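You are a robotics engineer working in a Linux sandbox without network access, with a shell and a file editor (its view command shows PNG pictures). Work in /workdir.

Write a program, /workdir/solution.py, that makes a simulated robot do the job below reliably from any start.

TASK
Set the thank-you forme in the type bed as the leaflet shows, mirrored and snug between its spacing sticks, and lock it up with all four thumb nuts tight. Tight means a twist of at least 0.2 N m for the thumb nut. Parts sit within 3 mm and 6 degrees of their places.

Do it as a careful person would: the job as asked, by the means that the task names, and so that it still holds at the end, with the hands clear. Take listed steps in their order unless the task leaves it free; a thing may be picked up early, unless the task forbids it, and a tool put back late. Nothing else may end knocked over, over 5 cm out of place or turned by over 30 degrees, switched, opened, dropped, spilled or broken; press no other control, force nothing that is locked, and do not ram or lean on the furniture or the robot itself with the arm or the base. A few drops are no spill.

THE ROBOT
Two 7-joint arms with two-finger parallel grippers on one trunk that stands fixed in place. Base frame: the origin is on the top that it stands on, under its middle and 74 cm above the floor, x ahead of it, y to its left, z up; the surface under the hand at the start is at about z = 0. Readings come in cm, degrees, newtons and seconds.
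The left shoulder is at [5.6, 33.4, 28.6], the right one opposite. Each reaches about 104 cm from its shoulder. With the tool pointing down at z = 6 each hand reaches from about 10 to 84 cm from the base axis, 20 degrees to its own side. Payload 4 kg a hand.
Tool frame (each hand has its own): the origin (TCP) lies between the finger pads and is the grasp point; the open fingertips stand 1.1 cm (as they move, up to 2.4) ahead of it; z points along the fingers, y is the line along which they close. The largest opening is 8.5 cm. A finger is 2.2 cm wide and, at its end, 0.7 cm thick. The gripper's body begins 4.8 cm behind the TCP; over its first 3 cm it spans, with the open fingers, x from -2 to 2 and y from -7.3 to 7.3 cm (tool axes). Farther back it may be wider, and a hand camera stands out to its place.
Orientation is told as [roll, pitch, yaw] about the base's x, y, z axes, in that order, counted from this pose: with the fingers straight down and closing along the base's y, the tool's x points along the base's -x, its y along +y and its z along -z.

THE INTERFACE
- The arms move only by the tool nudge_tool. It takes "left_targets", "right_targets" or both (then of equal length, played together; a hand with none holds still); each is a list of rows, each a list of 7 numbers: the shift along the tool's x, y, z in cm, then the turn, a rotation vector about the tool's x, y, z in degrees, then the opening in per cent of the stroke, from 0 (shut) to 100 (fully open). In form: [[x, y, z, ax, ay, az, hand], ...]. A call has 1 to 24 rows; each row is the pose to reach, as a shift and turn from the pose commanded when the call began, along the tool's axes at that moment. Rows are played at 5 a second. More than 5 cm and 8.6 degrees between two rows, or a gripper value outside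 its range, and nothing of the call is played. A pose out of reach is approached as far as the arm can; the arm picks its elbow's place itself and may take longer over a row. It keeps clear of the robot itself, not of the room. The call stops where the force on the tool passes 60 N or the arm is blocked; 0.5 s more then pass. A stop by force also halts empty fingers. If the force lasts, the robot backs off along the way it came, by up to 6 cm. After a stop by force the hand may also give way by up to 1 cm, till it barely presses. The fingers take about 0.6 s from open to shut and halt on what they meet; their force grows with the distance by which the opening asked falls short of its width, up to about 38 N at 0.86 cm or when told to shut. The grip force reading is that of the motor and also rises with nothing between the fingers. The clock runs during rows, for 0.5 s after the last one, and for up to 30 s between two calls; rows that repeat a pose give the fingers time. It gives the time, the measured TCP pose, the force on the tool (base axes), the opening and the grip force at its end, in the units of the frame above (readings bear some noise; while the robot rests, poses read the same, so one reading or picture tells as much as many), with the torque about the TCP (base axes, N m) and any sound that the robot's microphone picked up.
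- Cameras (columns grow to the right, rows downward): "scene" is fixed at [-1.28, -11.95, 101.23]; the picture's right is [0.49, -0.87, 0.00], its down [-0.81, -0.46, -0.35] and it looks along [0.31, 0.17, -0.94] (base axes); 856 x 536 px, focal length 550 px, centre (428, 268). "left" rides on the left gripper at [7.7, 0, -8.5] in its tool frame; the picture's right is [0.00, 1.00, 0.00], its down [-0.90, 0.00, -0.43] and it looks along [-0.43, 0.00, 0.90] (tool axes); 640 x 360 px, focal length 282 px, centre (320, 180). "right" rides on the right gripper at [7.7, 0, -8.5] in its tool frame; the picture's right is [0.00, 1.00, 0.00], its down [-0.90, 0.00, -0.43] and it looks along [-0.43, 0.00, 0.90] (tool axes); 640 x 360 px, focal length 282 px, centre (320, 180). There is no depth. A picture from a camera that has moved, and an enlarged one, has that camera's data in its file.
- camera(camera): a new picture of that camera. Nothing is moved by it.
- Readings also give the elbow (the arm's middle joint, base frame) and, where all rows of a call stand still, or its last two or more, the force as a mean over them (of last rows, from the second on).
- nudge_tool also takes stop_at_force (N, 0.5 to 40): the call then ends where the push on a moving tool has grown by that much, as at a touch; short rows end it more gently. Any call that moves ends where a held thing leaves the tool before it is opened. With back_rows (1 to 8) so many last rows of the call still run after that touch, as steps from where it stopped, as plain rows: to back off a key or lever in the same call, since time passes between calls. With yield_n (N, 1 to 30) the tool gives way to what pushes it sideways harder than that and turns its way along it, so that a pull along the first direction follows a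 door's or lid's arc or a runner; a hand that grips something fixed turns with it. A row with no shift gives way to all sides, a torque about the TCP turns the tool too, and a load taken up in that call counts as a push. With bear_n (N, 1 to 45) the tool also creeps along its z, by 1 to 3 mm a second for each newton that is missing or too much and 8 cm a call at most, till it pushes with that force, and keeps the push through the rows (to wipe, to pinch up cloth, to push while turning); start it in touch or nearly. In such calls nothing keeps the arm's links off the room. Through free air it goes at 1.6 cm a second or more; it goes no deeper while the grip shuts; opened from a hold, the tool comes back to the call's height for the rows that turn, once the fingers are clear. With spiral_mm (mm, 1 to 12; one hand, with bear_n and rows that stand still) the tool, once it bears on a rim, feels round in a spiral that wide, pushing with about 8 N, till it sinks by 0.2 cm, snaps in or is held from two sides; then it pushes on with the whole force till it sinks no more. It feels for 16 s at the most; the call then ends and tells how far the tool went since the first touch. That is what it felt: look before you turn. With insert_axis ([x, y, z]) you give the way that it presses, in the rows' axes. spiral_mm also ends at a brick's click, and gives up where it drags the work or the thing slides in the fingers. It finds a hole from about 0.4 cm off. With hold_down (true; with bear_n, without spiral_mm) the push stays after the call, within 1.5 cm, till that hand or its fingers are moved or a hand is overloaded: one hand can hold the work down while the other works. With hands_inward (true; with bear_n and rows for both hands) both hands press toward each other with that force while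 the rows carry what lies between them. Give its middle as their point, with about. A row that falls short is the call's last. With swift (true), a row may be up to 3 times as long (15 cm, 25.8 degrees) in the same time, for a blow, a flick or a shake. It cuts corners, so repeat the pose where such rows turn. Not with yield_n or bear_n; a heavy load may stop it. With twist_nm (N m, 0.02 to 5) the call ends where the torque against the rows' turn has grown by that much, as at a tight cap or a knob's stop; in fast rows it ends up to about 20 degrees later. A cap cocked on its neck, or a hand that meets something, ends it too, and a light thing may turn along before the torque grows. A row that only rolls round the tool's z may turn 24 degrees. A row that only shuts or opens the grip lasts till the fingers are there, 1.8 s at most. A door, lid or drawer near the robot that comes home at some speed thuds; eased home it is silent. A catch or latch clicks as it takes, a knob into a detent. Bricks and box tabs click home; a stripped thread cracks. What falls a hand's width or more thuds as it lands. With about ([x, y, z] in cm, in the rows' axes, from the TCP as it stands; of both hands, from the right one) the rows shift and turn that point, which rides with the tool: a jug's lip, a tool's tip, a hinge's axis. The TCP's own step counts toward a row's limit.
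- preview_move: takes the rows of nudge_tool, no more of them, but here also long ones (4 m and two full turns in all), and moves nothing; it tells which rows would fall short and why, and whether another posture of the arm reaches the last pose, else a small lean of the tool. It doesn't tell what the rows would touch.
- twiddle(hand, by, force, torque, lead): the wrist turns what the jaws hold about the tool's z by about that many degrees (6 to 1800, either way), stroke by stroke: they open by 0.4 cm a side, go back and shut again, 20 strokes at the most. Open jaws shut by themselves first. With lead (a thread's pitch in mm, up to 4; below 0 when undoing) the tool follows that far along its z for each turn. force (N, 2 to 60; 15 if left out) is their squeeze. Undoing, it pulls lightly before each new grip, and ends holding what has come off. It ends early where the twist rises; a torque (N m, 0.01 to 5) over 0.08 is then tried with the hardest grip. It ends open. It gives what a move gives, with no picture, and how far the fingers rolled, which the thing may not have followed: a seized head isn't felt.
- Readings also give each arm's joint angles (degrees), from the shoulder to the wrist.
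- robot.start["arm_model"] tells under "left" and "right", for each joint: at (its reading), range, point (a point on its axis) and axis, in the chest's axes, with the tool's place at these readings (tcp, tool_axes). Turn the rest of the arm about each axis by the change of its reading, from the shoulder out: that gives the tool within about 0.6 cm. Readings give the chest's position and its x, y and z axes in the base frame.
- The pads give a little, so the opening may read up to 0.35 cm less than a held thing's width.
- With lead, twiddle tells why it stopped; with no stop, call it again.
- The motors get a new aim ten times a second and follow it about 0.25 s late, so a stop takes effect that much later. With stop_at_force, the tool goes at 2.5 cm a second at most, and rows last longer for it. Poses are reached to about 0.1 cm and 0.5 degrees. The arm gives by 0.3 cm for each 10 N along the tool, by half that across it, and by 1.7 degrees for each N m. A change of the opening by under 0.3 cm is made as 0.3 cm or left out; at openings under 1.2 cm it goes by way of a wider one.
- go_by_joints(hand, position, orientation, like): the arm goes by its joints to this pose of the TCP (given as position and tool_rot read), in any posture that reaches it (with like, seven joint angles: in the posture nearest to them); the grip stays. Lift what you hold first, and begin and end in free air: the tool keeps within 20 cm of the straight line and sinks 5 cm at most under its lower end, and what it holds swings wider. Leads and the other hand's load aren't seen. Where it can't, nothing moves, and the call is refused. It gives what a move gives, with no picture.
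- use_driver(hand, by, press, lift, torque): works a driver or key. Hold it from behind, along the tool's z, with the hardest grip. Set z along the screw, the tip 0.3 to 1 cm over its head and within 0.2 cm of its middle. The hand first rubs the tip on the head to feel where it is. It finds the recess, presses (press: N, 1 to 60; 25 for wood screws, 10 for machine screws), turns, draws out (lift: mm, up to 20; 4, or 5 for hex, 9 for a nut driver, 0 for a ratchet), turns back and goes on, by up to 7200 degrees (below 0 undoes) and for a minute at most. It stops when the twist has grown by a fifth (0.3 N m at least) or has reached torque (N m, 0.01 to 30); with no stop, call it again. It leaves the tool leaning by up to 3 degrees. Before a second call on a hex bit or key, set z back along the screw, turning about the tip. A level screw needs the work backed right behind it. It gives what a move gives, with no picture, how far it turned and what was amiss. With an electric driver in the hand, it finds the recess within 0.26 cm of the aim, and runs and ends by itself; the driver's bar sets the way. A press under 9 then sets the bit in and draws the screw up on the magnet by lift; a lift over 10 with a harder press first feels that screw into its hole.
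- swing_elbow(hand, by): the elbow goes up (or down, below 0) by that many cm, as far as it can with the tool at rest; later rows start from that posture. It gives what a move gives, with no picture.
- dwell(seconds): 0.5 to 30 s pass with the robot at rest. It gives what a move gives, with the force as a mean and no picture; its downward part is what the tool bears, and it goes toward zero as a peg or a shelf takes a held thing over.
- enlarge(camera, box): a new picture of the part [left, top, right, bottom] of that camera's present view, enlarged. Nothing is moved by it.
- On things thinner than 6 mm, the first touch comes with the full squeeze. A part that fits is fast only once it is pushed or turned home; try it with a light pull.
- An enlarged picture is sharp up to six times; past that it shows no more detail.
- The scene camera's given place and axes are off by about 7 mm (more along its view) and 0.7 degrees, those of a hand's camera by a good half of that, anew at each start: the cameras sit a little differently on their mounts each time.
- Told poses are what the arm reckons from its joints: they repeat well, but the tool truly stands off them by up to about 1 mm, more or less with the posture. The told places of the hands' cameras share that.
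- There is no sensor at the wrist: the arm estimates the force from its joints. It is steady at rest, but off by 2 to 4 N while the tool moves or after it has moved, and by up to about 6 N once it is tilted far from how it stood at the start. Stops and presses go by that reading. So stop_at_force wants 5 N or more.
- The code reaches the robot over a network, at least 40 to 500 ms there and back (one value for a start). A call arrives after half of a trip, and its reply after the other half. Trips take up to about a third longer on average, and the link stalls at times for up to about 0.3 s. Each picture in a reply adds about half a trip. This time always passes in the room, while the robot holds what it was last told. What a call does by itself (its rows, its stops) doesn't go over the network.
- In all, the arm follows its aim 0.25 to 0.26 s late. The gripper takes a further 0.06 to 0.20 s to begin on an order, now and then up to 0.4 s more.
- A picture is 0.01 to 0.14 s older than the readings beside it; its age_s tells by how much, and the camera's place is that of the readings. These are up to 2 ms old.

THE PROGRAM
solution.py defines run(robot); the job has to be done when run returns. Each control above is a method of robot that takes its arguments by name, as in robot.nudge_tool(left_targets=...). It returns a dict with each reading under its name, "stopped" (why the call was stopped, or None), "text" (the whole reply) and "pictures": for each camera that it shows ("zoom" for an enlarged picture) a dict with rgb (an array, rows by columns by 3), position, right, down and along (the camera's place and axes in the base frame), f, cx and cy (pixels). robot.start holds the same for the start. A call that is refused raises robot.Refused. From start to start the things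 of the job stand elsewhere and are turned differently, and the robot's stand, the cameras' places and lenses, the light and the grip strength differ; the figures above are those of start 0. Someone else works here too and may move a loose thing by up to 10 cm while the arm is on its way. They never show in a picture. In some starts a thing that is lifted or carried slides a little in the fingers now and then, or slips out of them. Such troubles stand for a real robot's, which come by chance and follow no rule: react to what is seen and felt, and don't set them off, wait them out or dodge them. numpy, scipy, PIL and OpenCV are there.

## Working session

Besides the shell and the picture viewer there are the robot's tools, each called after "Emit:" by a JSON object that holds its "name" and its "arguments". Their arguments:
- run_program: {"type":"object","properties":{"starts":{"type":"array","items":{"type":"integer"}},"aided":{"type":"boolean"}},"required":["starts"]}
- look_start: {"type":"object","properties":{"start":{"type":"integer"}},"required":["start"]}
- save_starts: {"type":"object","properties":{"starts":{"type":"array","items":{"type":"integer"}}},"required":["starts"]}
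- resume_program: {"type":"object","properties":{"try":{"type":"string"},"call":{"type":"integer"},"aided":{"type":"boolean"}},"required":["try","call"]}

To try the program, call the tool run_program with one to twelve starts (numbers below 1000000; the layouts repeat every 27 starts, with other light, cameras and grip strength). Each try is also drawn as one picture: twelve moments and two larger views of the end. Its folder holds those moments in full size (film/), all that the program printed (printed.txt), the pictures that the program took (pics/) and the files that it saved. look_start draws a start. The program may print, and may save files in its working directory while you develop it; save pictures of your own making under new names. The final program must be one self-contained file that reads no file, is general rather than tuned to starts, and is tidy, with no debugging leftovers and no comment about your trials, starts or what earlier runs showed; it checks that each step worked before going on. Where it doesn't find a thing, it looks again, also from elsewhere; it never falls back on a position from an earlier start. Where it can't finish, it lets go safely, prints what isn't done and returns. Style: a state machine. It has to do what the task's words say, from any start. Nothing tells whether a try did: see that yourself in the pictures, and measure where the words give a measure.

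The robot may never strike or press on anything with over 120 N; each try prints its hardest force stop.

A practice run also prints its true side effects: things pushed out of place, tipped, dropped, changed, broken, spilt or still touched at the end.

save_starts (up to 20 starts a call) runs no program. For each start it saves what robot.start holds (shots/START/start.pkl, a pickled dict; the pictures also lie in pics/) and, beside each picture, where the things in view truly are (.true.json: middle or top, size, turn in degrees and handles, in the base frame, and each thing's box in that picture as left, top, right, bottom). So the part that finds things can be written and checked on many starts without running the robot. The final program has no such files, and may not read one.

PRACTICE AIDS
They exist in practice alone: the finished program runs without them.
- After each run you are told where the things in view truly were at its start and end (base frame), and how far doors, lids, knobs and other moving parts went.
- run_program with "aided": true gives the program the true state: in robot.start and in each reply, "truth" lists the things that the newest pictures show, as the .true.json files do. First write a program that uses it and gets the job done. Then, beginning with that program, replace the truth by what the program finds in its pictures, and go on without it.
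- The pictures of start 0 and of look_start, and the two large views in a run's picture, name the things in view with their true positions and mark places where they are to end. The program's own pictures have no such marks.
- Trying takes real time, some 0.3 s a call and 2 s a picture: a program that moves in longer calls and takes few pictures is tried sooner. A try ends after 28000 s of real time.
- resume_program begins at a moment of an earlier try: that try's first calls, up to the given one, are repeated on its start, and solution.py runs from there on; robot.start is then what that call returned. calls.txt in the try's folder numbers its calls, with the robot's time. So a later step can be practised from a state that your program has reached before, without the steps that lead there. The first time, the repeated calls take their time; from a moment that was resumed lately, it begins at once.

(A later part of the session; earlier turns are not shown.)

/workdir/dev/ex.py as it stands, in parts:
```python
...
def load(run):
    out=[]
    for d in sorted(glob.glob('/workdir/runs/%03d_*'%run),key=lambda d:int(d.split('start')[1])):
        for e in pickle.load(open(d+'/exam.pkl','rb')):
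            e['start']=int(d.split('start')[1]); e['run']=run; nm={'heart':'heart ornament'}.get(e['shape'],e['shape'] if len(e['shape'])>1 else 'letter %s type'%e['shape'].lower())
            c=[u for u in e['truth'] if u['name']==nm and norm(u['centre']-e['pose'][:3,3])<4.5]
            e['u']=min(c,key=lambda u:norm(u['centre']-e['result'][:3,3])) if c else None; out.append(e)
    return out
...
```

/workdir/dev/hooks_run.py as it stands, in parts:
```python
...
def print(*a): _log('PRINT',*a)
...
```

Emit:
{"name": "run_program", "arguments": {"starts": [22,49], "aided": true}}

```text
start 22: the program ran to its end; ended at 1172 s after 616 calls; force stops 0; side effects: none; picture: runs/039_start22/film.png
truly, at the start (base frame, cm): spacing stick middle [16.9, 16.1, 0.7], turned -142.0 degrees; letter t type middle [68.0, 36.1, 1.7], turned -139.0 degrees; letter h type middle [81.6, 38.7, 1.7], turned 41.0 degrees; letter a type middle [58.8, 37.3, 1.7], turned -136.0 degrees; letter n type middle [67.8, 45.3, 1.7], turned -139.0 degrees; letter k type middle [68.1, 26.8, 1.7], turned 39.0 degrees; spacing stick middle [18.7, 5.9, 0.7], turned -142.0 degrees; heart ornament middle [77.0, 44.0, 1.7], turned -143.0 degrees; letter y type middle [77.1, 34.8, 1.7], turned -139.0 degrees; letter o type middle [63.3, 41.3, 1.7], turned -137.0 degrees; letter u type middle [63.5, 32.1, 1.7], turned 41.0 degrees; heart ornament middle [72.3, 49.2, 1.7], turned 45.0 degrees; spacing stick middle [26.2, 4.2, 0.7], turned -135.0 degrees; lock bar middle [20.3, 33.5, 0.7], turned -85.0 degrees; lock bar middle [33.3, -7.0, 0.7], turned -118.0 degrees; thumb nut middle [13.7, -7.4, 0.8], turned -120.0 degrees
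truly, at the end (base frame, cm): spacing stick middle [16.9, 16.1, 0.7], turned -142.0 degrees; letter t type middle [68.0, 36.1, 1.7], turned -139.0 degrees; letter h type middle [81.6, 38.7, 1.7], turned 41.0 degrees; letter a type middle [58.8, 37.3, 1.7], turned -136.0 degrees; letter n type middle [67.8, 45.3, 1.7], turned -139.0 degrees; letter k type middle [68.1, 26.8, 1.7], turned 39.0 degrees; spacing stick middle [18.7, 5.9, 0.7], turned -142.0 degrees; heart ornament middle [77.0, 44.0, 1.7], turned -143.0 degrees; letter y type middle [77.1, 34.8, 1.7], turned -139.0 degrees; letter o type middle [63.3, 41.3, 1.7], turned -137.0 degrees; letter u type middle [63.5, 32.1, 1.7], turned 41.0 degrees; heart ornament middle [72.3, 49.2, 1.7], turned 45.0 degrees; spacing stick middle [25.4, 5.4, 0.6], turned -143.0 degrees; lock bar middle [20.3, 33.5, 0.7], turned -85.0 degrees; lock bar middle [33.3, -7.0, 0.7], turned -118.0 degrees; thumb nut middle [13.7, -7.4, 0.8], turned -120.0 degrees

start 49: the program ran to its end; ended at 1772 s after 662 calls; force stops 0; side effects: none; picture: runs/039_start49/film.png
truly, at the start (base frame, cm): spacing stick middle [16.9, 16.1, 0.7], turned -142.0 degrees; letter t type middle [68.0, 36.1, 1.7], turned -139.0 degrees; letter h type middle [81.6, 38.7, 1.7], turned 41.0 degrees; letter a type middle [58.8, 37.3, 1.7], turned -136.0 degrees; letter n type middle [67.8, 45.3, 1.7], turned -139.0 degrees; letter k type middle [68.1, 26.8, 1.7], turned 39.0 degrees; spacing stick middle [18.7, 5.9, 0.7], turned -142.0 degrees; heart ornament middle [77.0, 44.0, 1.7], turned -143.0 degrees; letter y type middle [77.1, 34.8, 1.7], turned -139.0 degrees; letter o type middle [63.3, 41.3, 1.7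], turned -137.0 degrees; letter u type middle [63.5, 32.1, 1.7], turned 41.0 degrees; heart ornament middle [72.3, 49.2, 1.7], turned 45.0 degrees; spacing stick middle [26.2, 4.2, 0.7], turned -135.0 degrees; lock bar middle [20.3, 33.5, 0.7], turned -85.0 degrees; lock bar middle [33.3, -7.0, 0.7], turned -118.0 degrees; thumb nut middle [13.7, -7.4, 0.8], turned -120.0 degrees
truly, at the end (base frame, cm): spacing stick middle [42.2, 18.4, 1.7], turned -135.0 degrees; letter t type middle [43.3, 9.7, 2.2], turned -135.0 degrees; letter h type middle [45.1, 11.6, 2.2], turned -135.0 degrees; letter a type middle [47.1, 13.5, 2.2], turned -135.0 degrees; letter n type middle [48.9, 15.3, 2.2], turned -135.0 degrees; letter k type middle [50.8, 17.2, 2.2], turned -135.0 degrees; spacing stick middle [45.5, 15.2, 1.7], turned -135.0 degrees; heart ornament middle [40.0, 13.0, 2.2], turned -135.0 degrees; letter y type middle [41.8, 14.8, 2.2], turned -135.0 degrees; letter o type middle [43.7, 16.6, 2.2], turned -135.0 degrees; letter u type middle [45.7, 18.6, 2.2], turned -135.0 degrees; heart ornament middle [47.6, 20.5, 2.2], turned -135.0 degrees; spacing stick middle [48.8, 11.9, 1.7], turned 45.0 degrees; lock bar middle [51.9, 21.6, 1.7], turned 135.0 degrees; lock bar middle [40.0, 20.7, 1.7], turned -135.0 degrees; thumb nut middle [36.8, 19.3, 3.1], turned -84.0 degrees
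```

```bash
cd /workdir/runs/039_start22; grep -v "^   #\|^    H\|  fit" log.txt | cut -c1-260 | head -150
```

```text
STATE find_bed  #0 real 0
STATE find_leaflet  #1 real 1
STATE calibrate  #10 real 13
 leaflet (13.80 -14.40 0.00 y0.0 t30.0) 0.9575514460603396
 bed (44.61 6.82 0.00 y45.0 t0.0) ([0.07, 0.25, 0.35, -0.1, -0.42, 0.07], array([ 0.11,  0.  , -0.21], dtype=float32)) ([-0.31, -0.09, 0.11, -0.35, -0.06, -0.25], array([ 0.1 ,  0.  , -0.22], dtype=float32))
STATE find_case  #44 real 44
STATE survey  #69 real 63
SHORT left goal (16.88 -16.84 24.15 y-59.6 t12.0) [-77.81, 44.57, 24.15, 0.21, 0.0, 17.9] at (38.14 -0.42 21.90 y-31.7 t9.4) [-46.07, 41.3, 21.9, 0.16, -0.0, 14.14] err [-8.99, 25.28, -2.67, -6.09, 0.91, 27.59] clear 3.8 q [175.5, -46.0, 94.5, 102.1, 53.9, 71.
TEXT clock: 143.9 | left_position: [38.14, -0.42, 21.9] | left_tool_rot: [2.4, 9.1, 148.3] | left_wrist_force: [0.0, -0.3, -0.3] | left_moment: [0.06, 0.17, -0.02] | left_finger_gap: 8.52 | left_gripper_force: 0.0 | left_joint angles: [175.5, -46.0, 94.5, 102.
PREVIEW left hand would fall short: row 1 (row 1: joint 1 at its end (1 is at the shoulder); short by 26.9 cm and 29.0 degrees; another posture of the arm reaches the last pose)
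 case (70.29 38.00 0.00 y41.4 t0.0) found ['A', 'E', 'H', 'K', 'N', 'O', 'R', 'T', 'U', 'Y', 'b nut', 'b nut', 'b nut', 'b nut', 'heart', 'heart', 'k bar', 'k bar', 'stick', 'stick', 'stick']
  thing K (68.14 26.77 1.65 y-140.5 t0.0) q0.89 ~k type d(0.04 -0.03 -0.05) y1 tilt0
  thing N (67.87 45.22 1.65 y41.6 t0.0) q0.89 ~n type d(0.07 -0.08 -0.05) y1 tilt0
  thing A (58.88 37.27 1.65 y44.3 t0.0) q0.90 ~a type d(0.08 -0.03 -0.05) y0 tilt0
  thing E (72.50 39.96 1.65 y41.4 t0.0) q0.91 
  thing U (63.51 32.02 1.66 y-138.5 t0.0) q0.91 ~u type d(0.01 -0.08 -0.04) y0 tilt0
  thing heart (72.38 49.20 1.65 y-134.6 t0.0) q0.91 ~heart o d(0.08 -0.00 -0.05) y0 tilt0
  thing heart (77.02 43.94 1.65 y37.3 t0.0) q0.92 ~heart o d(0.02 -0.06 -0.05) y0 tilt0
  thing R (72.64 30.74 1.65 y38.5 t0.0) q0.93 
  thing T (68.01 35.99 1.65 y41.4 t0.0) q0.93 ~t type d(0.01 -0.11 -0.05) y0 tilt0
  thing O (63.38 41.25 1.66 y-136.5 t0.0) q0.95 ~o type d(0.08 -0.05 -0.04) y-180 tilt0
  thing H (81.66 38.69 1.65 y-138.6 t0.0) q0.96 ~h type d(0.06 -0.01 -0.05) y0 tilt0
  thing Y (77.14 34.71 1.65 y41.4 t0.0) q0.98 ~y type d(0.04 -0.09 -0.05) y0 tilt0
  thing lock bar (20.36 33.52 0.65 y94.7 t0.0) q1.00 ~lock ba d(0.06 0.02 -0.05) y-0 tilt0
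  thing lock bar (33.23 -7.02 0.65 y62.1 t0.0) q0.99 ~lock ba d(-0.07 -0.02 -0.05) y0 tilt0
  thing spacing stick (16.89 16.11 0.70 y37.5 t0.0) q1.00 ~spacing d(-0.01 0.01 -0.00) y-0 tilt0
  thing spacing stick (26.18 4.13 0.70 y45.0 t0.0) q0.98 ~spacing d(-0.02 -0.07 -0.00) y0 tilt0
  thing thumb nut (18.63 -2.78 0.80 y98.0 t0.0) q0.99 
  thing spacing stick (18.73 5.86 0.70 y38.2 t0.0) q0.99 ~spacing d(0.03 -0.04 -0.00) y0 tilt0
  thing thumb nut (13.74 -7.41 0.80 y86.7 t0.0) q0.99 ~thumb n d(0.04 -0.01 -0.00) y27 tilt0
  thing thumb nut (10.45 -1.43 0.80 y93.8 t0.0) q1.00 
  thing thumb nut (21.25 -9.94 0.80 y90.6 t0.0) q1.00 
STATE choose spacing stick 1 #90 real 85
 plan spacing stick left put_down cost 0 w1.2 open 2.6 (26.18 4.13 2.73 y45.0 t0.0) -> (47.55 13.57 1.70 y45.0 t0.0) lean  t0.0)
STATE approach spacing stick 1 #90 real 85
SHORT left goal (26.18 4.13 10.73 y45.0 t0.0) [-55.05, 35.23, 10.73, 0.0, 0.0, 100.09] at (35.94 0.39 19.94 y-17.4 t8.4) [-46.99, 39.74, 19.94, 0.15, -0.01, 28.93] err [-11.48, -1.29, 7.79, 8.03, -3.73, -62.61] clear 14.5 q [175.2, -45.4, 95.5, 106.8, 53.5, 68
TEXT clock: 149.8 | left_position: [35.94, 0.39, 19.94] | left_tool_rot: [4.7, 7.0, 162.6] | left_wrist_force: [0.0, 0.0, 0.4] | left_moment: [0.08, 0.03, 0.02] | left_finger_gap: 2.55 | left_gripper_force: 0.0 | left_joint angles: [175.2, -45.4, 95.5, 106.8, 
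PREVIEW left hand would fall short: row 1 (row 1: joint 1 at its end (1 is at the shoulder); short by 12.2 cm and 55.0 degrees; another posture of the arm reaches the last pose)
PRINT approach: the arm fell short
STATE recover spacing stick 1 #95 real 88
STATE search spacing stick 1 #98 real 90
SHORT left goal (23.27 4.95 12.23 y-29.5 t12.0) [-59.22, 26.51, 12.23, 0.21, 0.02, 30.47] at (25.72 4.64 14.88 y-21.1 t9.0) [-55.37, 29.68, 14.88, 0.16, 0.0, 34.15] err [-2.73, 0.39, 2.35, -1.57, 2.52, 8.56] clear 12.3 q [175.3, -39.6, 94.5, 128.6, 57.3, 53.9,
TEXT clock: 163.6 | left_position: [25.72, 4.64, 14.88] | left_tool_rot: [4.9, 7.6, 158.9] | left_wrist_force: [1.5, -0.2, 1.9] | left_moment: [0.17, 0.24, -0.13] | left_finger_gap: 8.52 | left_gripper_force: 0.1 | left_joint angles: [175.3, -39.6, 94.5, 128.6
PREVIEW left hand would fall short: row 1 (row 1: joint 1 at its end (1 is at the shoulder); short by 2.8 cm and 7.0 degrees; another posture of the arm reaches the last pose)
SHORT left goal (23.24 4.95 12.23 y-29.5 t12.0) [-59.26, 26.5, 12.23, 0.21, 0.02, 30.51] at (26.28 4.44 15.34 y-19.3 t8.6) [-55.16, 30.42, 15.34, 0.15, 0.01, 36.14] err [-3.4, 0.31, 2.73, -2.24, 2.7, 10.35] clear 12.3 q [175.4, -39.6, 94.7, 127.0, 56.1, 55.3, 
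TEXT clock: 172.7 | left_position: [26.28, 4.44, 15.34] | left_tool_rot: [4.5, 7.3, 160.7] | left_wrist_force: [1.8, -0.4, 1.9] | left_moment: [0.08, 0.31, -0.05] | left_finger_gap: 8.52 | left_gripper_force: 0.0 | left_joint angles: [175.4, -39.6, 94.7, 127.0
PREVIEW left hand would fall short: row 1 (row 1: joint 1 at its end (1 is at the shoulder); short by 4.1 cm and 10.0 degrees; another posture of the arm reaches the last pose)
SHORT left goal (14.23 -12.71 20.11 y-90.2 t12.0) [-79.69, 40.0, 20.11, 0.21, -0.0, -10.41] at (26.25 4.25 15.46 y-20.3 t8.6) [-55.26, 30.55, 15.46, 0.15, 0.01, 35.11] err [-4.76, 20.43, -3.7, -5.91, 2.46, 68.92] clear 3.0 q [175.5, -39.7, 94.6, 126.7, 55.9, 5
TEXT clock: 177.2 | left_position: [26.25, 4.25, 15.46] | left_tool_rot: [4.5, 7.3, 159.7] | left_wrist_force: [1.1, 1.0, 1.8] | left_moment: [-0.16, 0.3, -0.14] | left_finger_gap: 8.52 | left_gripper_force: 0.0 | left_joint angles: [175.5, -39.7, 94.6, 126.7,
PREVIEW left hand would fall short: row 1 (row 1: joint 1 at its end (1 is at the shoulder); short by 21.2 cm and 69.0 degrees; another posture of the arm reaches the last pose)
 silhouette anywhere [129, 132, 134] from (24.23 2.79 2.00 y44.9 t0.0) -> spacing stick (26.25 4.20 0.75 y44.7 t4.8) q0.72 ~spacing d(0.05 -0.00 0.05) y-0 tilt0 up [ 0.   -0.08  1.  ] 4s
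 examined ('spacing stick (26.22 4.19 0.64 y45.0 t0.0) q0.92 ~spacing d(0.02 -0.01 -0.06) y0 tilt0', array([-0., -0.,  1.]))
 case (70.29 38.00 0.00 y41.4 t0.0) found ['A', 'E', 'H', 'K', 'N', 'O', 'R', 'T', 'U', 'Y', 'b nut', 'b nut', 'b nut', 'b nut', 'heart', 'heart', 'k bar', 'k bar', 'stick', 'stick', 'stick']
  thing spacing stick (16.89 16.11 0.70 y37.5 t0.0) q1.00 ~spacing d(-0.01 0.01 -0.00) y-0 tilt0
  thing spacing stick (18.73 5.86 0.70 y38.2 t0.0) q0.99 ~spacing d(0.03 -0.04 -0.00) y0 tilt0
  thing spacing stick (26.22 4.19 0.64 y45.0 t0.0) q0.92 ~spacing d(0.02 -0.01 -0.06) y0 tilt0
STATE choose spacing stick 1 #134 real 124
 plan spacing stick right put_down cost 12 w1.2 open 2.6 (27.99 5.96 2.67 y45.0 t0.0) -> (47.55 13.57 1.70 y45.0 t0.0) lean  t0.0)
STATE approach spacing stick 1 #134 real 125
 seen spacing stick (26.19 4.21 0.64 y45.0 t0.0) q0.99 ~spacing d(-0.01 0.01 -0.06) y-0 tilt0
STATE pick spacing stick 1 #137 real 130
STATE carry spacing stick 1 #139 real 132
PRINT carry: the part has slipped out of the fingers
STATE recover spacing stick 1 #140 real 134
STATE search spacing stick 1 #143 real 137
 silhouette anywhere [147, 149, 152] from (25.32 5.55 0.70 y36.5 t0.0) -> spacing stick (25.44 5.53 0.71 y-143.4 t0.1) q0.83 ~spacing d(0.14 0.03 0.11) y180 tilt90 up [ 0.  0. -1.] 4s
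 examined ('spacing stick (25.38 5.47 0.50 y36.5 t90.0) q0.97 ~spacing d(0.08 -0.03 -0.10) y-1 tilt90', array([-0.,  1.,  0.]))
 case (70.29 38.00 0.00 y41.4 t0.0) found ['A', 'E', 'H', 'K', 'N', 'O', 'R', 'T', 'U', 'Y', 'b nut', 'b nut', 'b nut', 'b nut', 'heart', 'heart', 'k bar', 'k bar', 'stick', 'stick', 'stick']
  thing spacing stick (16.89 16.11 0.70 y37.5 t0.0) q1.00 ~spacing d(-0.01 0.01 -0.00) y-0 tilt0
  thing spacing stick (18.73 5.86 0.70 y38.2 t0.0) q0.99 ~spacing d(0.03 -0.04 -0.00) y0 tilt0
  thing spacing stick (25.38 5.47 0.50 y36.5 t90.0) q0.97 ~spacing d(0.08 -0.03 -0.10) y-1 tilt90
STATE choose spacing stick 1 #152 real 151
 plan spacing stick left put_down cost 12 w1.4 open 2.8 (24.55 4.86 2.77 y-143.5 t25.0) -> (27.00 3.00 6.50 y99.1 t90.0) lean t65.0)
STATE approach spacing stick 1 #152 real 152
SHORT left goal (24.55 4.86 10.77 y-143.5 t25.0) [-77.42, 36.81, 10.77, -0.17, 0.39, -47.33] at (34.15 16.77 11.28 y-75.6 t19.6) [-46.9, 35.39, 11.28, -0.14, 0.31, -15.63] err [8.94, 11.61, -4.44, 13.39, -1.52, 63.83] clear 4.5 q [175.5, -59.3, 95.1, 122.8, 65
TEXT clock: 275.7 | left_position: [34.15, 16.77, 11.28] | left_tool_rot: [-11.6, -15.9, 104.4] | left_wrist_force: [-0.5, -0.6, -0.5] | left_moment: [0.11, -0.05, 0.03] | left_finger_gap: 2.85 | left_gripper_force: 0.0 | left_joint angles: [175.5, -59.3, 95.1
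PREVIEW left hand would fall short: row 1 (row 1: joint 1 at its end (1 is at the shoulder); short by 15.3 cm and 65.0 degrees; another posture of the arm reaches the last pose)
PRINT approach: the arm fell short
STATE recover spacing stick 1 #163 real 166
STATE search spacing stick 1 #166 real 168
SHORT left goal (30.40 2.57 21.50 y-30.0 t0.0) [-51.28, 39.0, 21.5, -0.0, -0.0, 21.28] at (31.99 7.24 18.55 y-43.7 t5.7) [-49.26, 37.57, 18.55, -0.04, 0.09, 8.39] err [2.0, 4.17, -3.42, -5.65, 0.83, -13.76] clear 15.9 q [175.4, -44.4, 95.1, 111.9, 49.6, 76.4, 
TEXT clock: 286.3 | left_position: [31.99, 7.24, 18.55] | left_tool_rot: [-5.5, -1.5, 136.3] | left_wrist_force: [1.5, -2.0, 0.0] | left_moment: [0.28, 0.36, -0.09] | left_finger_gap: 8.52 | left_gripper_force: 0.0 | left_joint angles: [175.4, -44.4, 95.1, 111
PREVIEW left hand would fall short: row 1 (row 1: joint 1 at its end (1 is at the shoulder); short by 4.8 cm and 12.0 degrees; another posture of the arm reaches the last pose)
SHORT left goal (26.69 5.39 13.50 y0.0 t0.0) [-53.15, 34.51, 13.5, -0.0, -0.0, 53.15] at (30.59 4.94 16.07 y0.4 t0.5) [-48.74, 37.04, 16.07, 0.01, -0.0, 49.12] err [-3.91, -0.49, 2.55, 0.4, -0.3, 0.4] clear 15.3 q [175.5, -47.7, 95.2, 115.0, 52.1, 69.5, -101.9
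TEXT clock: 296.3 | left_position: [30.59, 4.94, 16.07] | left_tool_rot: [0.4, 0.3, -179.6] | left_wrist_force: [0.8, -0.4, 0.0] | left_moment: [0.08, 0.08, -0.04] | left_finger_gap: 8.49 | left_gripper_force: 0.1 | left_joint angles: [175.5, -47.7, 95.2, 115.
PREVIEW left hand would fall short: row 1 (row 1: joint 1 at its end (1 is at the shoulder); short by 4.4 cm and 1.0 degrees; another posture of the arm reaches the last pose)
 silhouette anywhere [187, 189, 192] from (24.39 5.82 2.00 y37.0 t0.0) -> spacing stick (25.28 5.39 0.72 y36.6 t1.4) q0.82 ~spacing d(-0.02 -0.11 0.12) y-0 tilt90 up [-0.   -0.03  1.  ] 4s
 examined ('spacing stick (25.37 5.45 0.51 y36.5 t90.0) q0.97 ~spacing d(0.07 -0.05 -0.09) y-1 tilt90', array([-0.,  1.,  0.]))
 case (70.29 38.00 0.00 y41.4 t0.0) found ['A', 'E', 'H', 'K', 'N', 'O', 'R', 'T', 'U', 'Y', 'b nut', 'b nut', 'b nut', 'b nut', 'heart', 'heart', 'k bar', 'k bar', 'stick', 'stick', 'stick']
  thing spacing stick (16.89 16.11 0.70 y37.5 t0.0) q1.00 ~spacing d(-0.01 0.01 -0.00) y-0 tilt0
  thing spacing stick (18.73 5.86 0.70 y38.2 t0.0) q0.99 ~spacing d(0.03 -0.04 -0.00) y0 tilt0
  thing spacing stick (25.37 5.45 0.51 y36.5 t90.0) q0.97 ~spacing d(0.07 -0.05 -0.09) y-1 tilt90
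STATE choose spacing stick 1 #192 real 200
 plan spacing stick left put_down cost 24 w1.4 open 2.8 (22.53 3.36 2.78 y36.5 t25.0) -> (27.00 3.00 6.50 y-89.3 t90.0) lean t65.0)
STATE approach spacing stick 1 #192 real 201
SHORT left goal (22.53 3.36 10.78 y36.5 t25.0) [-80.9, 37.91, 10.78, -0.19, 0.38, 134.76] at (33.87 16.69 11.40 y68.4 t18.3) [-46.02, 35.41, 11.4, -0.14, 0.28, 127.84] err [-15.93, -5.68, -4.55, -12.38, 6.68, 29.68] clear 2.6 q [175.2, -52.5, 101.3, 122.4, 62.
TEXT clock: 348.3 | left_position: [33.87, 16.69, 11.4] | left_tool_rot: [-0.6, 18.3, -111.6] | left_wrist_force: [0.5, 0.8, -0.1] | left_moment: [-0.08, 0.04, -0.01] | left_finger_gap: 2.85 | left_gripper_force: 0.1 | left_joint angles: [175.2, -52.5, 101.3, 
PREVIEW left hand would fall short: row 1 (row 1: joint 1, 7 at its end (1 is at the shoulder); short by 17.4 cm and 33.0 degrees; another posture of the arm reaches the last pose)
PRINT approach: the arm fell short
STATE recover spacing stick 1 #200 real 211
STATE search spacing stick 1 #203 real 213
SHORT left goal (30.39 2.55 21.50 y-30.0 t0.0) [-51.3, 39.01, 21.5, -0.0, -0.0, 21.3] at (32.12 7.23 18.41 y4.0 t5.7) [-49.04, 37.84, 18.41, -0.04, 0.09, 56.01] err [-1.9, 4.25, -3.57, -5.68, -1.23, 34.09] clear 15.8 q [175.5, -44.8, 95.3, 111.6, 49.6, 76.7, -
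TEXT clock: 362.4 | left_position: [32.12, 7.23, 18.41] | left_tool_rot: [-5.0, 2.8, -176.0] | left_wrist_force: [1.6, -0.1, 1.7] | left_moment: [-0.02, 0.29, -0.05] | left_finger_gap: 8.49 | left_gripper_force: 0.0 | left_joint angles: [175.5, -44.8, 95.3, 11
PREVIEW left hand would fall short: row 1 (row 1: joint 1 at its end (1 is at the shoulder); short by 4.7 cm and 28.0 degrees; another posture of the arm reaches the last pose)
SHORT left goal (31.57 -0.55 21.50 y-0.0 t0.0) [-52.68, 42.18, 21.5, -0.0, -0.0, 52.68] at (32.21 6.18 19.07 y3.6 t4.2) [-49.01, 38.08, 19.07, -0.02, 0.07, 54.82] err [-0.95, 6.51, -2.87, -3.48, -2.39, 3.67] clear 15.3 q [175.5, -44.7, 94.5, 110.4, 49.2, 76.4,
TEXT clock: 367.0 | left_position: [32.21, 6.18, 19.07] | left_tool_rot: [-3.4, 2.5, -176.4] | left_wrist_force: [-0.3, -1.6, -0.5] | left_moment: [0.24, 0.05, -0.07] | left_finger_gap: 8.49 | left_gripper_force: 0.0 | left_joint angles: [175.5, -44.7, 94.5, 1
PREVIEW left hand would fall short: row 1 (row 1: joint 1 at its end (1 is at the shoulder); short by 7.0 cm and 6.0 degrees; another posture of the arm reaches the last pose)
 silhouette anywhere [223, 225, 228] from (25.30 5.47 0.70 y36.6 t0.0) -> spacing stick (25.29 5.41 0.70 y-143.4 t0.0) q0.83 ~spacing d(-0.01 -0.09 0.10) y180 tilt90 up [ 0. -0.  1.] 4s
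 examined ('spacing stick (25.39 5.47 0.47 y36.5 t90.0) q0.96 ~spacing d(0.09 -0.03 -0.13) y-1 tilt90', array([0., 1., 0.]))
 case (70.29 38.00 0.00 y41.4 t0.0) found ['A', 'E', 'H', 'K', 'N', 'O', 'R', 'T', 'U', 'Y', 'b nut', 'b nut', 'b nut', 'b nut', 'heart', 'heart', 'k bar', 'k bar', 'stick', 'stick', 'stick']
  thing spacing stick (16.89 16.11 0.70 y37.5 t0.0) q1.00 ~spacing d(-0.01 0.01 -0.00) y-0 tilt0
  thing spacing stick (18.73 5.86 0.70 y38.2 t0.0) q0.99 ~spacing d(0.03 -0.04 -0.00) y0 tilt0
  thing spacing stick (25.39 5.47 0.47 y36.5 t90.0) q0.96 ~spacing d(0.09 -0.03 -0.13) y-1 tilt90
STATE choose spacing stick 1 #228 real 246
 plan spacing stick left put_down cost 39 w1.4 open 2.8 (26.58 6.35 2.92 y-143.5 t25.0) -> (27.00 3.00 6.50 y134.0 t90.0) lean t65.0)
STATE approach spacing stick 1 #228 real 247
SHORT left goal (26.58 6.35 10.92 y-143.5 t25.0) [-73.74, 35.88, 10.92, -0.15, 0.4, -49.76] at (34.41 17.13 11.36 y-82.0 t20.1) [-47.12, 34.62, 11.36, -0.12, 0.32, -20.41] err [9.31, 8.61, -4.12, 11.5, -1.73, 57.7] clear 6.4 q [175.3, -58.3, 95.4, 124.1, 66.7,
TEXT clock: 426.4 | left_position: [34.41, 17.13, 11.36] | left_tool_rot: [-11.4, -16.7, 98.0] | left_wrist_force: [-0.6, -0.2, 1.0] | left_moment: [-0.03, -0.12, 0.03] | left_finger_gap: 2.85 | left_gripper_force: 0.0 | left_joint angles: [175.3, -58.3, 95.4,
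PREVIEW left hand would fall short: row 1 (row 1: joint 1 at its end (1 is at the shoulder); short by 13.3 cm and 58.0 degrees; another posture of the arm reaches the last pose)
PRINT approach: the arm fell short
STATE recover spacing stick 1 #239 real 261
STATE search spacing stick 1 #242 real 263
SHORT left goal (30.41 2.57 21.50 y-30.0 t0.0) [-51.26, 39.01, 21.5, -0.0, -0.0, 21.26] at (31.97 6.84 18.84 y-43.4 t5.2) [-49.4, 37.48, 18.84, -0.02, 0.09, 8.67] err [1.76, 3.91, -3.04, -5.17, 0.2, -13.43] clear 15.9 q [175.4, -42.7, 96.3, 111.7, 48.3, 74.7, 
TEXT clock: 438.0 | left_position: [31.97, 6.84, 18.84] | left_tool_rot: [-5.1, -0.8, 136.6] | left_wrist_force: [0.7, 0.4, 0.6] | left_moment: [-0.02, 0.15, 0.0] | left_finger_gap: 8.49 | left_gripper_force: 0.1 | left_joint angles: [175.4, -42.7, 96.3, 111.7
PREVIEW left hand would fall short: row 1 (row 1: joint 1 at its end (1 is at the shoulder); short by 4.4 cm and 12.0 degrees; another posture of the arm reaches the last pose)
 silhouette anywhere [255, 257, 260] from (25.30 5.47 0.70 y36.5 t0.0) -> spacing stick (25.37 5.48 0.71 y36.5 t0.1) q0.84 ~spacing d(0.07 -0.02 0.11) y-0 tilt90 up [-0.  0. -1.] 4s
 examined ('spacing stick (25.38 5.47 0.54 y36.5 t90.0) q0.96 ~spacing d(0.08 -0.03 -0.06) y-1 tilt90', array([-0.,  1.,  0.]))
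 case (70.29 38.00 0.00 y41.4 t0.0) found ['A', 'E', 'H', 'K', 'N', 'O', 'R', 'T', 'U', 'Y', 'b nut', 'b nut', 'b nut', 'b nut', 'heart', 'heart', 'k bar', 'k bar', 'stick', 'stick', 'stick']
  thing spacing stick (16.89 16.11 0.70 y37.5 t0.0) q1.00 ~spacing d(-0.01 0.01 -0.00) y-0 tilt0
  thing spacing stick (18.73 5.86 0.70 y38.2 t0.0) q0.99 ~spacing d(0.03 -0.04 -0.00) y0 tilt0
  thing spacing stick (25.38 5.47 0.54 y36.5 t90.0) q0.96 ~spacing d(0.08 -0.03 -0.06) y-1 tilt90
STATE choose spacing stick 1 #260 real 287
 plan spacing stick left put_down cost 24 w1.4 open 2.8 (28.99 8.14 2.44 y-143.5 t55.0) -> (27.00 3.00 6.50 y104.2 t90.0) lean t35.0)
STATE approach spacing stick 1 #260 real 288
 seen spacing stick (25.28 5.46 0.53 y36.6 t90.0) q0.90 ~spacing d(-0.02 -0.04 -0.07) y-0 tilt90
STATE pick spacing stick 1 #269 real 301
STATE carry spacing stick 1 #271 real 304
   refused nudge_tool was refused: row 1 steps farther than a row can; nothing moved
PRINT carry: nudge_tool was refused: row 1 steps farther than a row can; nothing moved
STATE recover spacing stick 1 #274 real 309
STATE carry spacing stick 1 #275 real 311
 hold spacing stick (25.24 5.49 5.16 y36.6 t89.9) q0.00 ~spacing d(-0.06 -0.01 -0.04) y1 tilt90
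STATE put_down spacing stick 1 #279 real 318
STATE choose spacing stick 1 #282 real 323
 plan spacing stick left put_down cost 24 w1.4 open 2.8 (28.88 8.14 2.43 y-143.4 t55.0) -> (27.00 3.00 6.50 y8.4 t90.0) lean t35.0)
STATE approach spacing stick 1 #282 real 324
 seen spacing stick (25.34 5.43 0.53 y36.6 t90.0) q0.88 ~spacing d(-0.06 0.03 -0.07) y1 tilt90
STATE pick spacing stick 1 #286 real 327
STATE carry spacing stick 1 #288 real 330
   refused nudge_tool was refused: row 1 steps farther than a row can; nothing moved
```

```bash
cd /workdir/runs/039_start49; grep "PRINT\|SHORT\| plan " log.txt | cut -c1-200 | grep -v slide_sort | head -40
```

```text
 plan spacing stick left put_down cost 0 w1.2 open 2.6 (26.19 4.08 2.73 y-135.2 t0.0) -> (47.52 13.63 1.70 y-135.0 t0.0) lean  t0.0)
 plan T left put_down cost 0 w3.4 open 4.8 (67.95 36.09 3.56 y41.5 t0.0) -> (42.42 11.06 2.15 y45.0 t0.0) lean  t0.0)
 plan H left put_down cost 0 w3.4 open 4.8 (81.16 38.38 3.49 y41.5 t15.0) -> (44.19 12.87 2.13 y45.0 t0.0) lean t15.0)
 plan A left put_down cost 0 w3.4 open 4.8 (58.83 37.35 3.57 y44.4 t0.0) -> (46.25 14.90 2.13 y45.0 t0.0) lean  t0.0)
 plan N left put_down cost 0 w3.4 open 4.8 (67.83 45.32 3.57 y41.5 t0.0) -> (47.99 16.66 2.13 y45.1 t0.0) lean  t0.0)
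 plan K left put_down cost 0 w3.4 open 4.8 (68.10 26.85 3.56 y39.5 t0.0) -> (49.78 18.49 2.12 y45.1 t0.0) lean  t0.0)
 plan spacing stick left put_down cost 0 w1.2 open 2.6 (18.72 5.90 2.73 y38.5 t0.0) -> (44.20 16.83 1.67 y45.1 t0.0) lean  t0.0)
 plan heart left put_down cost 0 w3.4 open 4.8 (76.80 43.92 3.56 y37.6 t5.0) -> (39.10 14.29 2.13 y45.0 t0.0) lean  t5.0)
 plan Y left put_down cost 0 w3.4 open 4.8 (76.95 34.66 3.56 y41.5 t5.0) -> (40.89 16.07 2.15 y45.0 t0.0) lean  t5.0)
 plan O left put_down cost 0 w3.4 open 4.8 (63.33 41.33 3.57 y43.5 t0.0) -> (42.78 18.00 2.16 y45.0 t0.0) lean  t0.0)
 plan U left put_down cost 0 w3.4 open 4.8 (63.46 32.11 3.57 y41.4 t0.0) -> (44.80 19.98 2.14 y45.0 t0.0) lean  t0.0)
 plan heart left put_down cost 0 w3.4 open 4.8 (72.33 49.30 3.57 y45.3 t0.0) -> (46.70 21.91 2.14 y45.0 t0.0) lean  t0.0)
 plan spacing stick right put_down cost 0 w1.2 open 2.6 (16.92 16.13 2.73 y37.4 t0.0) -> (40.97 20.08 1.68 y45.1 t0.0) lean  t0.0)
 plan lock bar right put_down cost 12 w5.0 open 6.4 (20.62 30.85 2.38 y94.5 t5.0) -> (33.00 30.00 0.65 y49.5 t0.0) lean  t5.0)
 plan lock bar left lay_bar cost 0 w5.0 open 6.4 (33.00 30.00 2.64 y49.5 t0.0) -> (51.85 21.70 3.57 y-45.0 t0.0) lean  t0.0)
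 plan lock bar left lay_bar cost 0 w5.0 open 6.4 (33.23 -7.03 2.64 y-118.1 t0.0) -> (40.02 20.69 2.72 y45.0 t0.0) lean  t0.0)
 plan thumb nut left start_nut cost 0 w2.5 open 3.9 (18.61 -2.79 2.84 y-122.6 t0.0) -> (55.05 20.22 3.05 y-165.0 t0.0) lean  t0.0)
 plan thumb nut left start_nut cost 0 w2.5 open 3.9 (21.21 -9.95 2.84 y-129.7 t0.0) -> (50.49 24.78 3.08 y-135.0 t0.0) lean  t0.0)
 plan thumb nut left put_down cost 0 w2.5 open 3.9 (11.28 -1.43 2.82 y1.0 t20.0) -> (24.00 -6.00 0.80 y16.0 t0.0) lean t20.0)
 plan thumb nut left start_nut cost 0 w2.5 open 3.9 (24.00 -6.00 2.84 y-74.0 t0.0) -> (41.39 23.83 3.09 y75.0 t0.0) lean  t0.0)
 plan thumb nut left start_nut cost 0 w2.5 open 3.9 (13.74 -7.34 2.84 y-66.6 t0.0) -> (36.91 19.27 3.05 y45.0 t0.0) lean  t0.0)
PRINT The forme is set and locked up.
```

```bash
cd /workdir/dev; cat > q1.py <<'E'
import pickle,glob,numpy as np
np.set_printoptions(linewidth=160,suppress=True,precision=2)
Q={'left':[], 'right':[]}; S=[]
for d in sorted(glob.glob('/workdir/shots/*/start.pkl'),key=lambda d:int(d.split('/')[-2])):
    s=pickle.load(open(d,'rb')); S.append(int(d.split('/')[-2]))
    for a in Q: Q[a].append(s[a+'_joint angles'])
for a in Q:
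    q=np.array(Q[a]); print(a,len(q)); print(np.percentile(q,[0,5,25,50,75,95,100],axis=0).round())
    m=np.median(q,axis=0)
    for n,x in zip(S,q):
        if np.abs(x-m).max()>75 or x[1]<8: print('  odd',n,x)
print(s['arm_model'])
E
python3 q1.py; grep "^   #" /workdir/runs/039_start22/log.txt | head -14 | cut -c1-150; sed -n 1,12p /workdir/runs/039_start22/calls.txt
```

```text
left 80
[[ -44.    3.  -79.   74.  -22.   66. -160.]
 [ -28.    8.  -60.   77.  -16.   68. -149.]
 [ -19.   17.  -38.   83.  -11.   73. -140.]
 [  -9.   20.   22.   87.   -6.   76. -136.]
 [   2.   26.   30.   93.   11.   80.  143.]
 [  14.   30.   44.   99.   23.   83.  151.]
 [  27.   38.   61.  102.   38.   87.  157.]]
  odd 0 [-43.5  37.7 -79.   99.   38.2  76.  136.7]
  odd 4 [ -4.3  16.6 -38.4  84.5  10.3  82.4 145.7]
  odd 7 [ -13.     6.2   24.    93.5   -2.6   80.7 -142.7]
  odd 8 [ 24.4  11.8 -17.4  87.6   3.6  81.1 138. ]
  odd 13 [  7.8  18.3 -25.7  87.3   8.1  76.2 145.7]
  odd 16 [-36.6  24.7 -76.9  97.7  24.6  77.5 135.2]
  odd 17 [  8.   17.9 -24.9  87.9   7.7  76.  146.2]
  odd 18 [ -6.   15.9 -34.6  98.5   9.7  68.5 148.9]
  odd 19 [-16.   22.6 -39.2  87.   14.5  75.5 155.3]
  odd 81 [-11.7  12.6 -39.4  91.2   8.2  79.1 151.5]
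  odd 85 [ -8.9  18.9 -41.5  97.5  13.3  68.6 144. ]
  odd 89 [ -3.7  34.6 -42.3  80.8  23.5  73.6 139.9]
  odd 94 [ 13.3  22.2 -25.   83.    9.4  76.9 141.1]
  odd 96 [  10.2    7.7   29.1   99.    -3.9   74.3 -160.3]
  odd 97 [  2.   13.2 -26.3  86.5   5.9  81.6 151.4]
  odd 98 [  0.   20.  -38.7  82.6  12.4  81.7 141.5]
  odd 99 [-18.5  26.7 -45.6  90.2  19.8  71.5 149.5]
  odd 100 [-14.5  29.9 -49.9  81.5  22.7  79.  144.1]
  odd 108 [-31.3  26.4 -59.6  89.7  23.1  77.3 149.2]
  odd 111 [  -1.5    4.6   26.1   97.6   -2.1   78.3 -152. ]
  odd 112 [-11.2  23.2 -31.8  92.1  12.9  68.3 156.6]
  odd 116 [-18.6  18.7 -55.6  88.4  15.6  81.1 142. ]
  odd 121 [  5.4  18.3 -29.9  83.6   9.1  80.5 144.5]
  odd 124 [-26.3  23.  -68.2  90.8  21.6  81.  136.2]
  odd 125 [ -4.5  18.  -37.6  92.9  11.4  73.  144.8]
  odd 126 [ -2.3  27.4 -28.8  86.6  13.7  69.5 151.4]
  odd 127 [-35.1  33.2 -69.9  92.9  31.9  76.6 140.7]
  odd 135 [-24.4  13.  -52.7  91.7  10.5  80.5 150.7]
  odd 139 [ -2.8  19.8 -38.9  90.2  12.8  74.5 142.1]
  odd 141 [   1.3    3.2   21.7   97.    -1.2   79.9 -159.5]
  odd 143 [-12.4  20.4 -49.2  92.9  15.9  74.  140.6]
  odd 148 [  6.   18.8 -30.1  82.1   9.4  81.6 143.8]
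  odd 151 [-16.3  26.4 -41.3  92.2  18.3  68.6 151.1]
  odd 152 [  8.6  17.  -24.2  83.6   7.   81.  147. ]
  odd 153 [-15.2  29.7 -50.3  81.7  22.9  79.1 144.4]
  odd 154 [ -6.8  19.8 -42.2  93.   13.7  72.7 142. ]
right 80
[[-46.  18. -84.  57.  -2.  67. 127.]
 [-35.  19. -75.  67.  -1.  69. 129.]
 [ -3.  22. -39.  76.  -0.  74. 130.]
 [ 47.  25.  -1.  82.   0.  79. 133.]
 [ 50.  27.   1.  85.  14.  84. 141.]
 [ 52.  33.   3.  91.  30.  88. 143.]
 [ 54.  38.   6.  96.  38.  90. 150.]]
  odd 8 [-37.3  37.3 -80.4  88.7  36.9  85.2 135.7]
  odd 13 [-28.8  30.7 -67.8  80.5  28.2  87.2 142.7]
  odd 89 [-38.6  38.2 -77.8  95.1  38.1  78.5 135.2]
  odd 94 [-45.9  32.6 -84.4  86.4  32.4  90.  142.6]
  odd 116 [-35.4  31.5 -75.1  82.1  30.4  89.1 142.2]
  odd 121 [-34.6  30.5 -66.2  80.1  27.8  86.8 150.1]
  odd 125 [-37.1  30.8 -75.8  81.9  29.8  89.7 143.3]
  odd 148 [-34.8  32.9 -63.4  85.2  29.6  80.  150. ]
{'left': {'at': [-6.83, 19.78, -42.23, 92.95, 13.67, 72.67, 142.01], 'range': [[-175.0, 175.0], [-126.0, 126.0], [-175.0, 175.0], [2.0, 145.0], [-175.0, 175.0], [-117.0, 117.0], [-175.0, 175.0]], 'point': [[6.0, 33.0, -12.83], [5.94, 33.53, 0.0], [12.93, 35.01, 19.8], [19.66, 35.34, 39.74], [35.02, 22.62, 33.66], [42.99, 16.4, 30.49], [42.94, 16.37, 13.75]], 'axis': [[0.0, 0.0, -1.0], [-0.119, 0.9929, 0.0], [0.3361, 0.0403, 0.941], [0.5398, 0.8105, -0.2275], [0.7535, -0.5857, -0.2988], [0.6132, 0.7899, -0.002], [-0.002, -0.001, -1.0]], 'slides': [False, False, False, False, False, False, False], 'tcp': [42.91, 16.36, -0.46], 'tool_axes': [[-1.0, -0.0029, 0.002], [-0.0029, 1.0, -0.001], [-0.002, -0.001, -1.0]]}, 'right': {'at': [-17.23, 31.42, -51.27, 87.6, 25.23, 72.98, 142.67], 'range': [[-175.0, 175.0], [-126.0, 126.0], [-175.0, 175.0], [2.0, 145.0], [-175.0, 175.0],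 [-117.0, 117.0], [-175.0, 175.0]], 'point': [[6.0, -33.0, -12.83], [5.84, -33.51, 0.0], [16.13, -37.37, 17.96], [26.31, -40.11, 36.17], [41.89, -27.52, 30.38], [49.95, -21.36, 27.31], [49.99, -21.34, 10.56]], 'axis': [[0.0, 0.0, 1.0], [0.2962, 0.9551, 0.0], [-0.4979, 0.1544, -0.8534], [-0.4505, 0.7948, 0.4067], [-0.7612, -0.5799, 0.2902], [-0.6064, 0.7952, -0.0014], [-0.003, -0.0005, 1.0]], 'slides': [False, False, False, False, False, False, False], 'tcp': [50.03, -21.33, -3.64], 'tool_axes': [[-1.0, 0.0001, -0.003], [0.0001, 1.0, 0.0005], [0.003, 0.0005, -1.0]]}}
   #1 look left f282
   #3 nudge l n12  [29.91,52.74,23.62] [0.2,-0.2,70.1] [1.1,-1.2,0.3] 8.52 q [ 83 117  72 106] t5  
   #4 swing l n0 {'by': 30} [29.92,52.74,23.61] [0.1,-0.2,70.1] [-0.1,-0.9,0.4] 8.52 q [132 116  60 146] t8  
   #5 nudge l n12  [15.9,60.2,12.94] [0.0,0.1,140.1] [-0.3,-0.7,0.1] 8.52 q [150 130  36 100] t12  
   #6 nudge r n9  [42.75,-23.98,22.34] [-0.1,0.0,-44.9] [-0.1,-0.3,-0.6] 8.52 q [ 15 106  60 126] t14  
   #7 nudge r n9  [33.22,-42.93,12.92] [0.1,0.1,-89.9] [0.8,-0.3,-1.1] 8.52 q [ 30 130  37 125] t17  
   #9 nudge l n3  [15.93,60.32,13.05] [0.0,0.1,140.1] [-0.3,-1.6,-0.4] 8.52 q [150 130  37 100] t20  
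   #10 nudge r n3  [33.2,-42.9,13.0] [0.1,0.1,-89.8] [1.3,0.1,-0.7] 8.52 q [ 30 130  37 125] t21  
   #11 nudge r n11  [49.05,-22.09,15.35] [-0.5,0.1,-39.1] [0.7,0.3,-2.1] 8.52 q [ 12 100  53 133] t24  
   #12 nudge r n11  [48.11,10.78,21.13] [0.2,0.0,7.7] [0.6,-0.5,-0.1] 8.52 q [  1  56  79 142] t27  
   #13 look right f393
   #14 nudge r n10  [40.56,11.57,11.04] [0.2,-0.1,-47.2] [0.2,-1.0,-1.6] 8.52 q [13 77 59 88] t30  
   #15 look right f352
   #16 nudge r n10  [52.44,14.84,20.96] [0.1,0.2,-102.1] [0.2,-0.6,-0.3] 8.52 q [24 34 91 39] t34  
1 0.2 s camera
2 0.7 s camera
3 5.4 s nudge_tool
4 8.4 s swing_elbow
5 11.6 s nudge_tool
6 14.2 s nudge_tool
7 16.7 s nudge_tool
8 17.0 s camera
9 19.9 s nudge_tool
10 21.3 s nudge_tool
11 24.3 s nudge_tool
12 27.3 s nudge_tool
```

Emit:
{"name": "save_starts", "arguments": {"starts": [20,21,22,23,24,25,26,47,48,49,50,51,52,53,74,75,76,77,78,79]}}

```text
shots/20: start.pkl, pics/000_scene.true.json, pics/000_right.true.json, pics/000_left.true.json
shots/21: start.pkl, pics/000_scene.true.json, pics/000_right.true.json, pics/000_left.true.json
shots/22: start.pkl, pics/000_scene.true.json, pics/000_right.true.json, pics/000_left.true.json
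shots/23: start.pkl, pics/000_scene.true.json, pics/000_right.true.json, pics/000_left.true.json
shots/24: start.pkl, pics/000_scene.true.json, pics/000_right.true.json, pics/000_left.true.json
shots/25: start.pkl, pics/000_scene.true.json, pics/000_right.true.json, pics/000_left.true.json
shots/26: start.pkl, pics/000_scene.true.json, pics/000_right.true.json, pics/000_left.true.json
shots/47: start.pkl, pics/000_scene.true.json, pics/000_right.true.json, pics/000_left.true.json
shots/48: start.pkl, pics/000_scene.true.json, pics/000_right.true.json, pics/000_left.true.json
shots/49: start.pkl, pics/000_scene.true.json, pics/000_right.true.json, pics/000_left.true.json
shots/50: start.pkl, pics/000_scene.true.json, pics/000_right.true.json, pics/000_left.true.json
shots/51: start.pkl, pics/000_scene.true.json, pics/000_right.true.json, pics/000_left.true.json
shots/52: start.pkl, pics/000_scene.true.json, pics/000_right.true.json, pics/000_left.true.json
shots/53: start.pkl, pics/000_scene.true.json, pics/000_right.true.json, pics/000_left.true.json
shots/74: start.pkl, pics/000_scene.true.json, pics/000_right.true.json, pics/000_left.true.json
shots/75: start.pkl, pics/000_scene.true.json, pics/000_right.true.json, pics/000_left.true.json
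shots/76: start.pkl, pics/000_scene.true.json, pics/000_right.true.json, pics/000_left.true.json
shots/77: start.pkl, pics/000_scene.true.json, pics/000_right.true.json, pics/000_left.true.json
shots/78: start.pkl, pics/000_scene.true.json, pics/000_right.true.json, pics/000_left.true.json
shots/79: start.pkl, pics/000_scene.true.json, pics/000_right.true.json, pics/000_left.true.json
```

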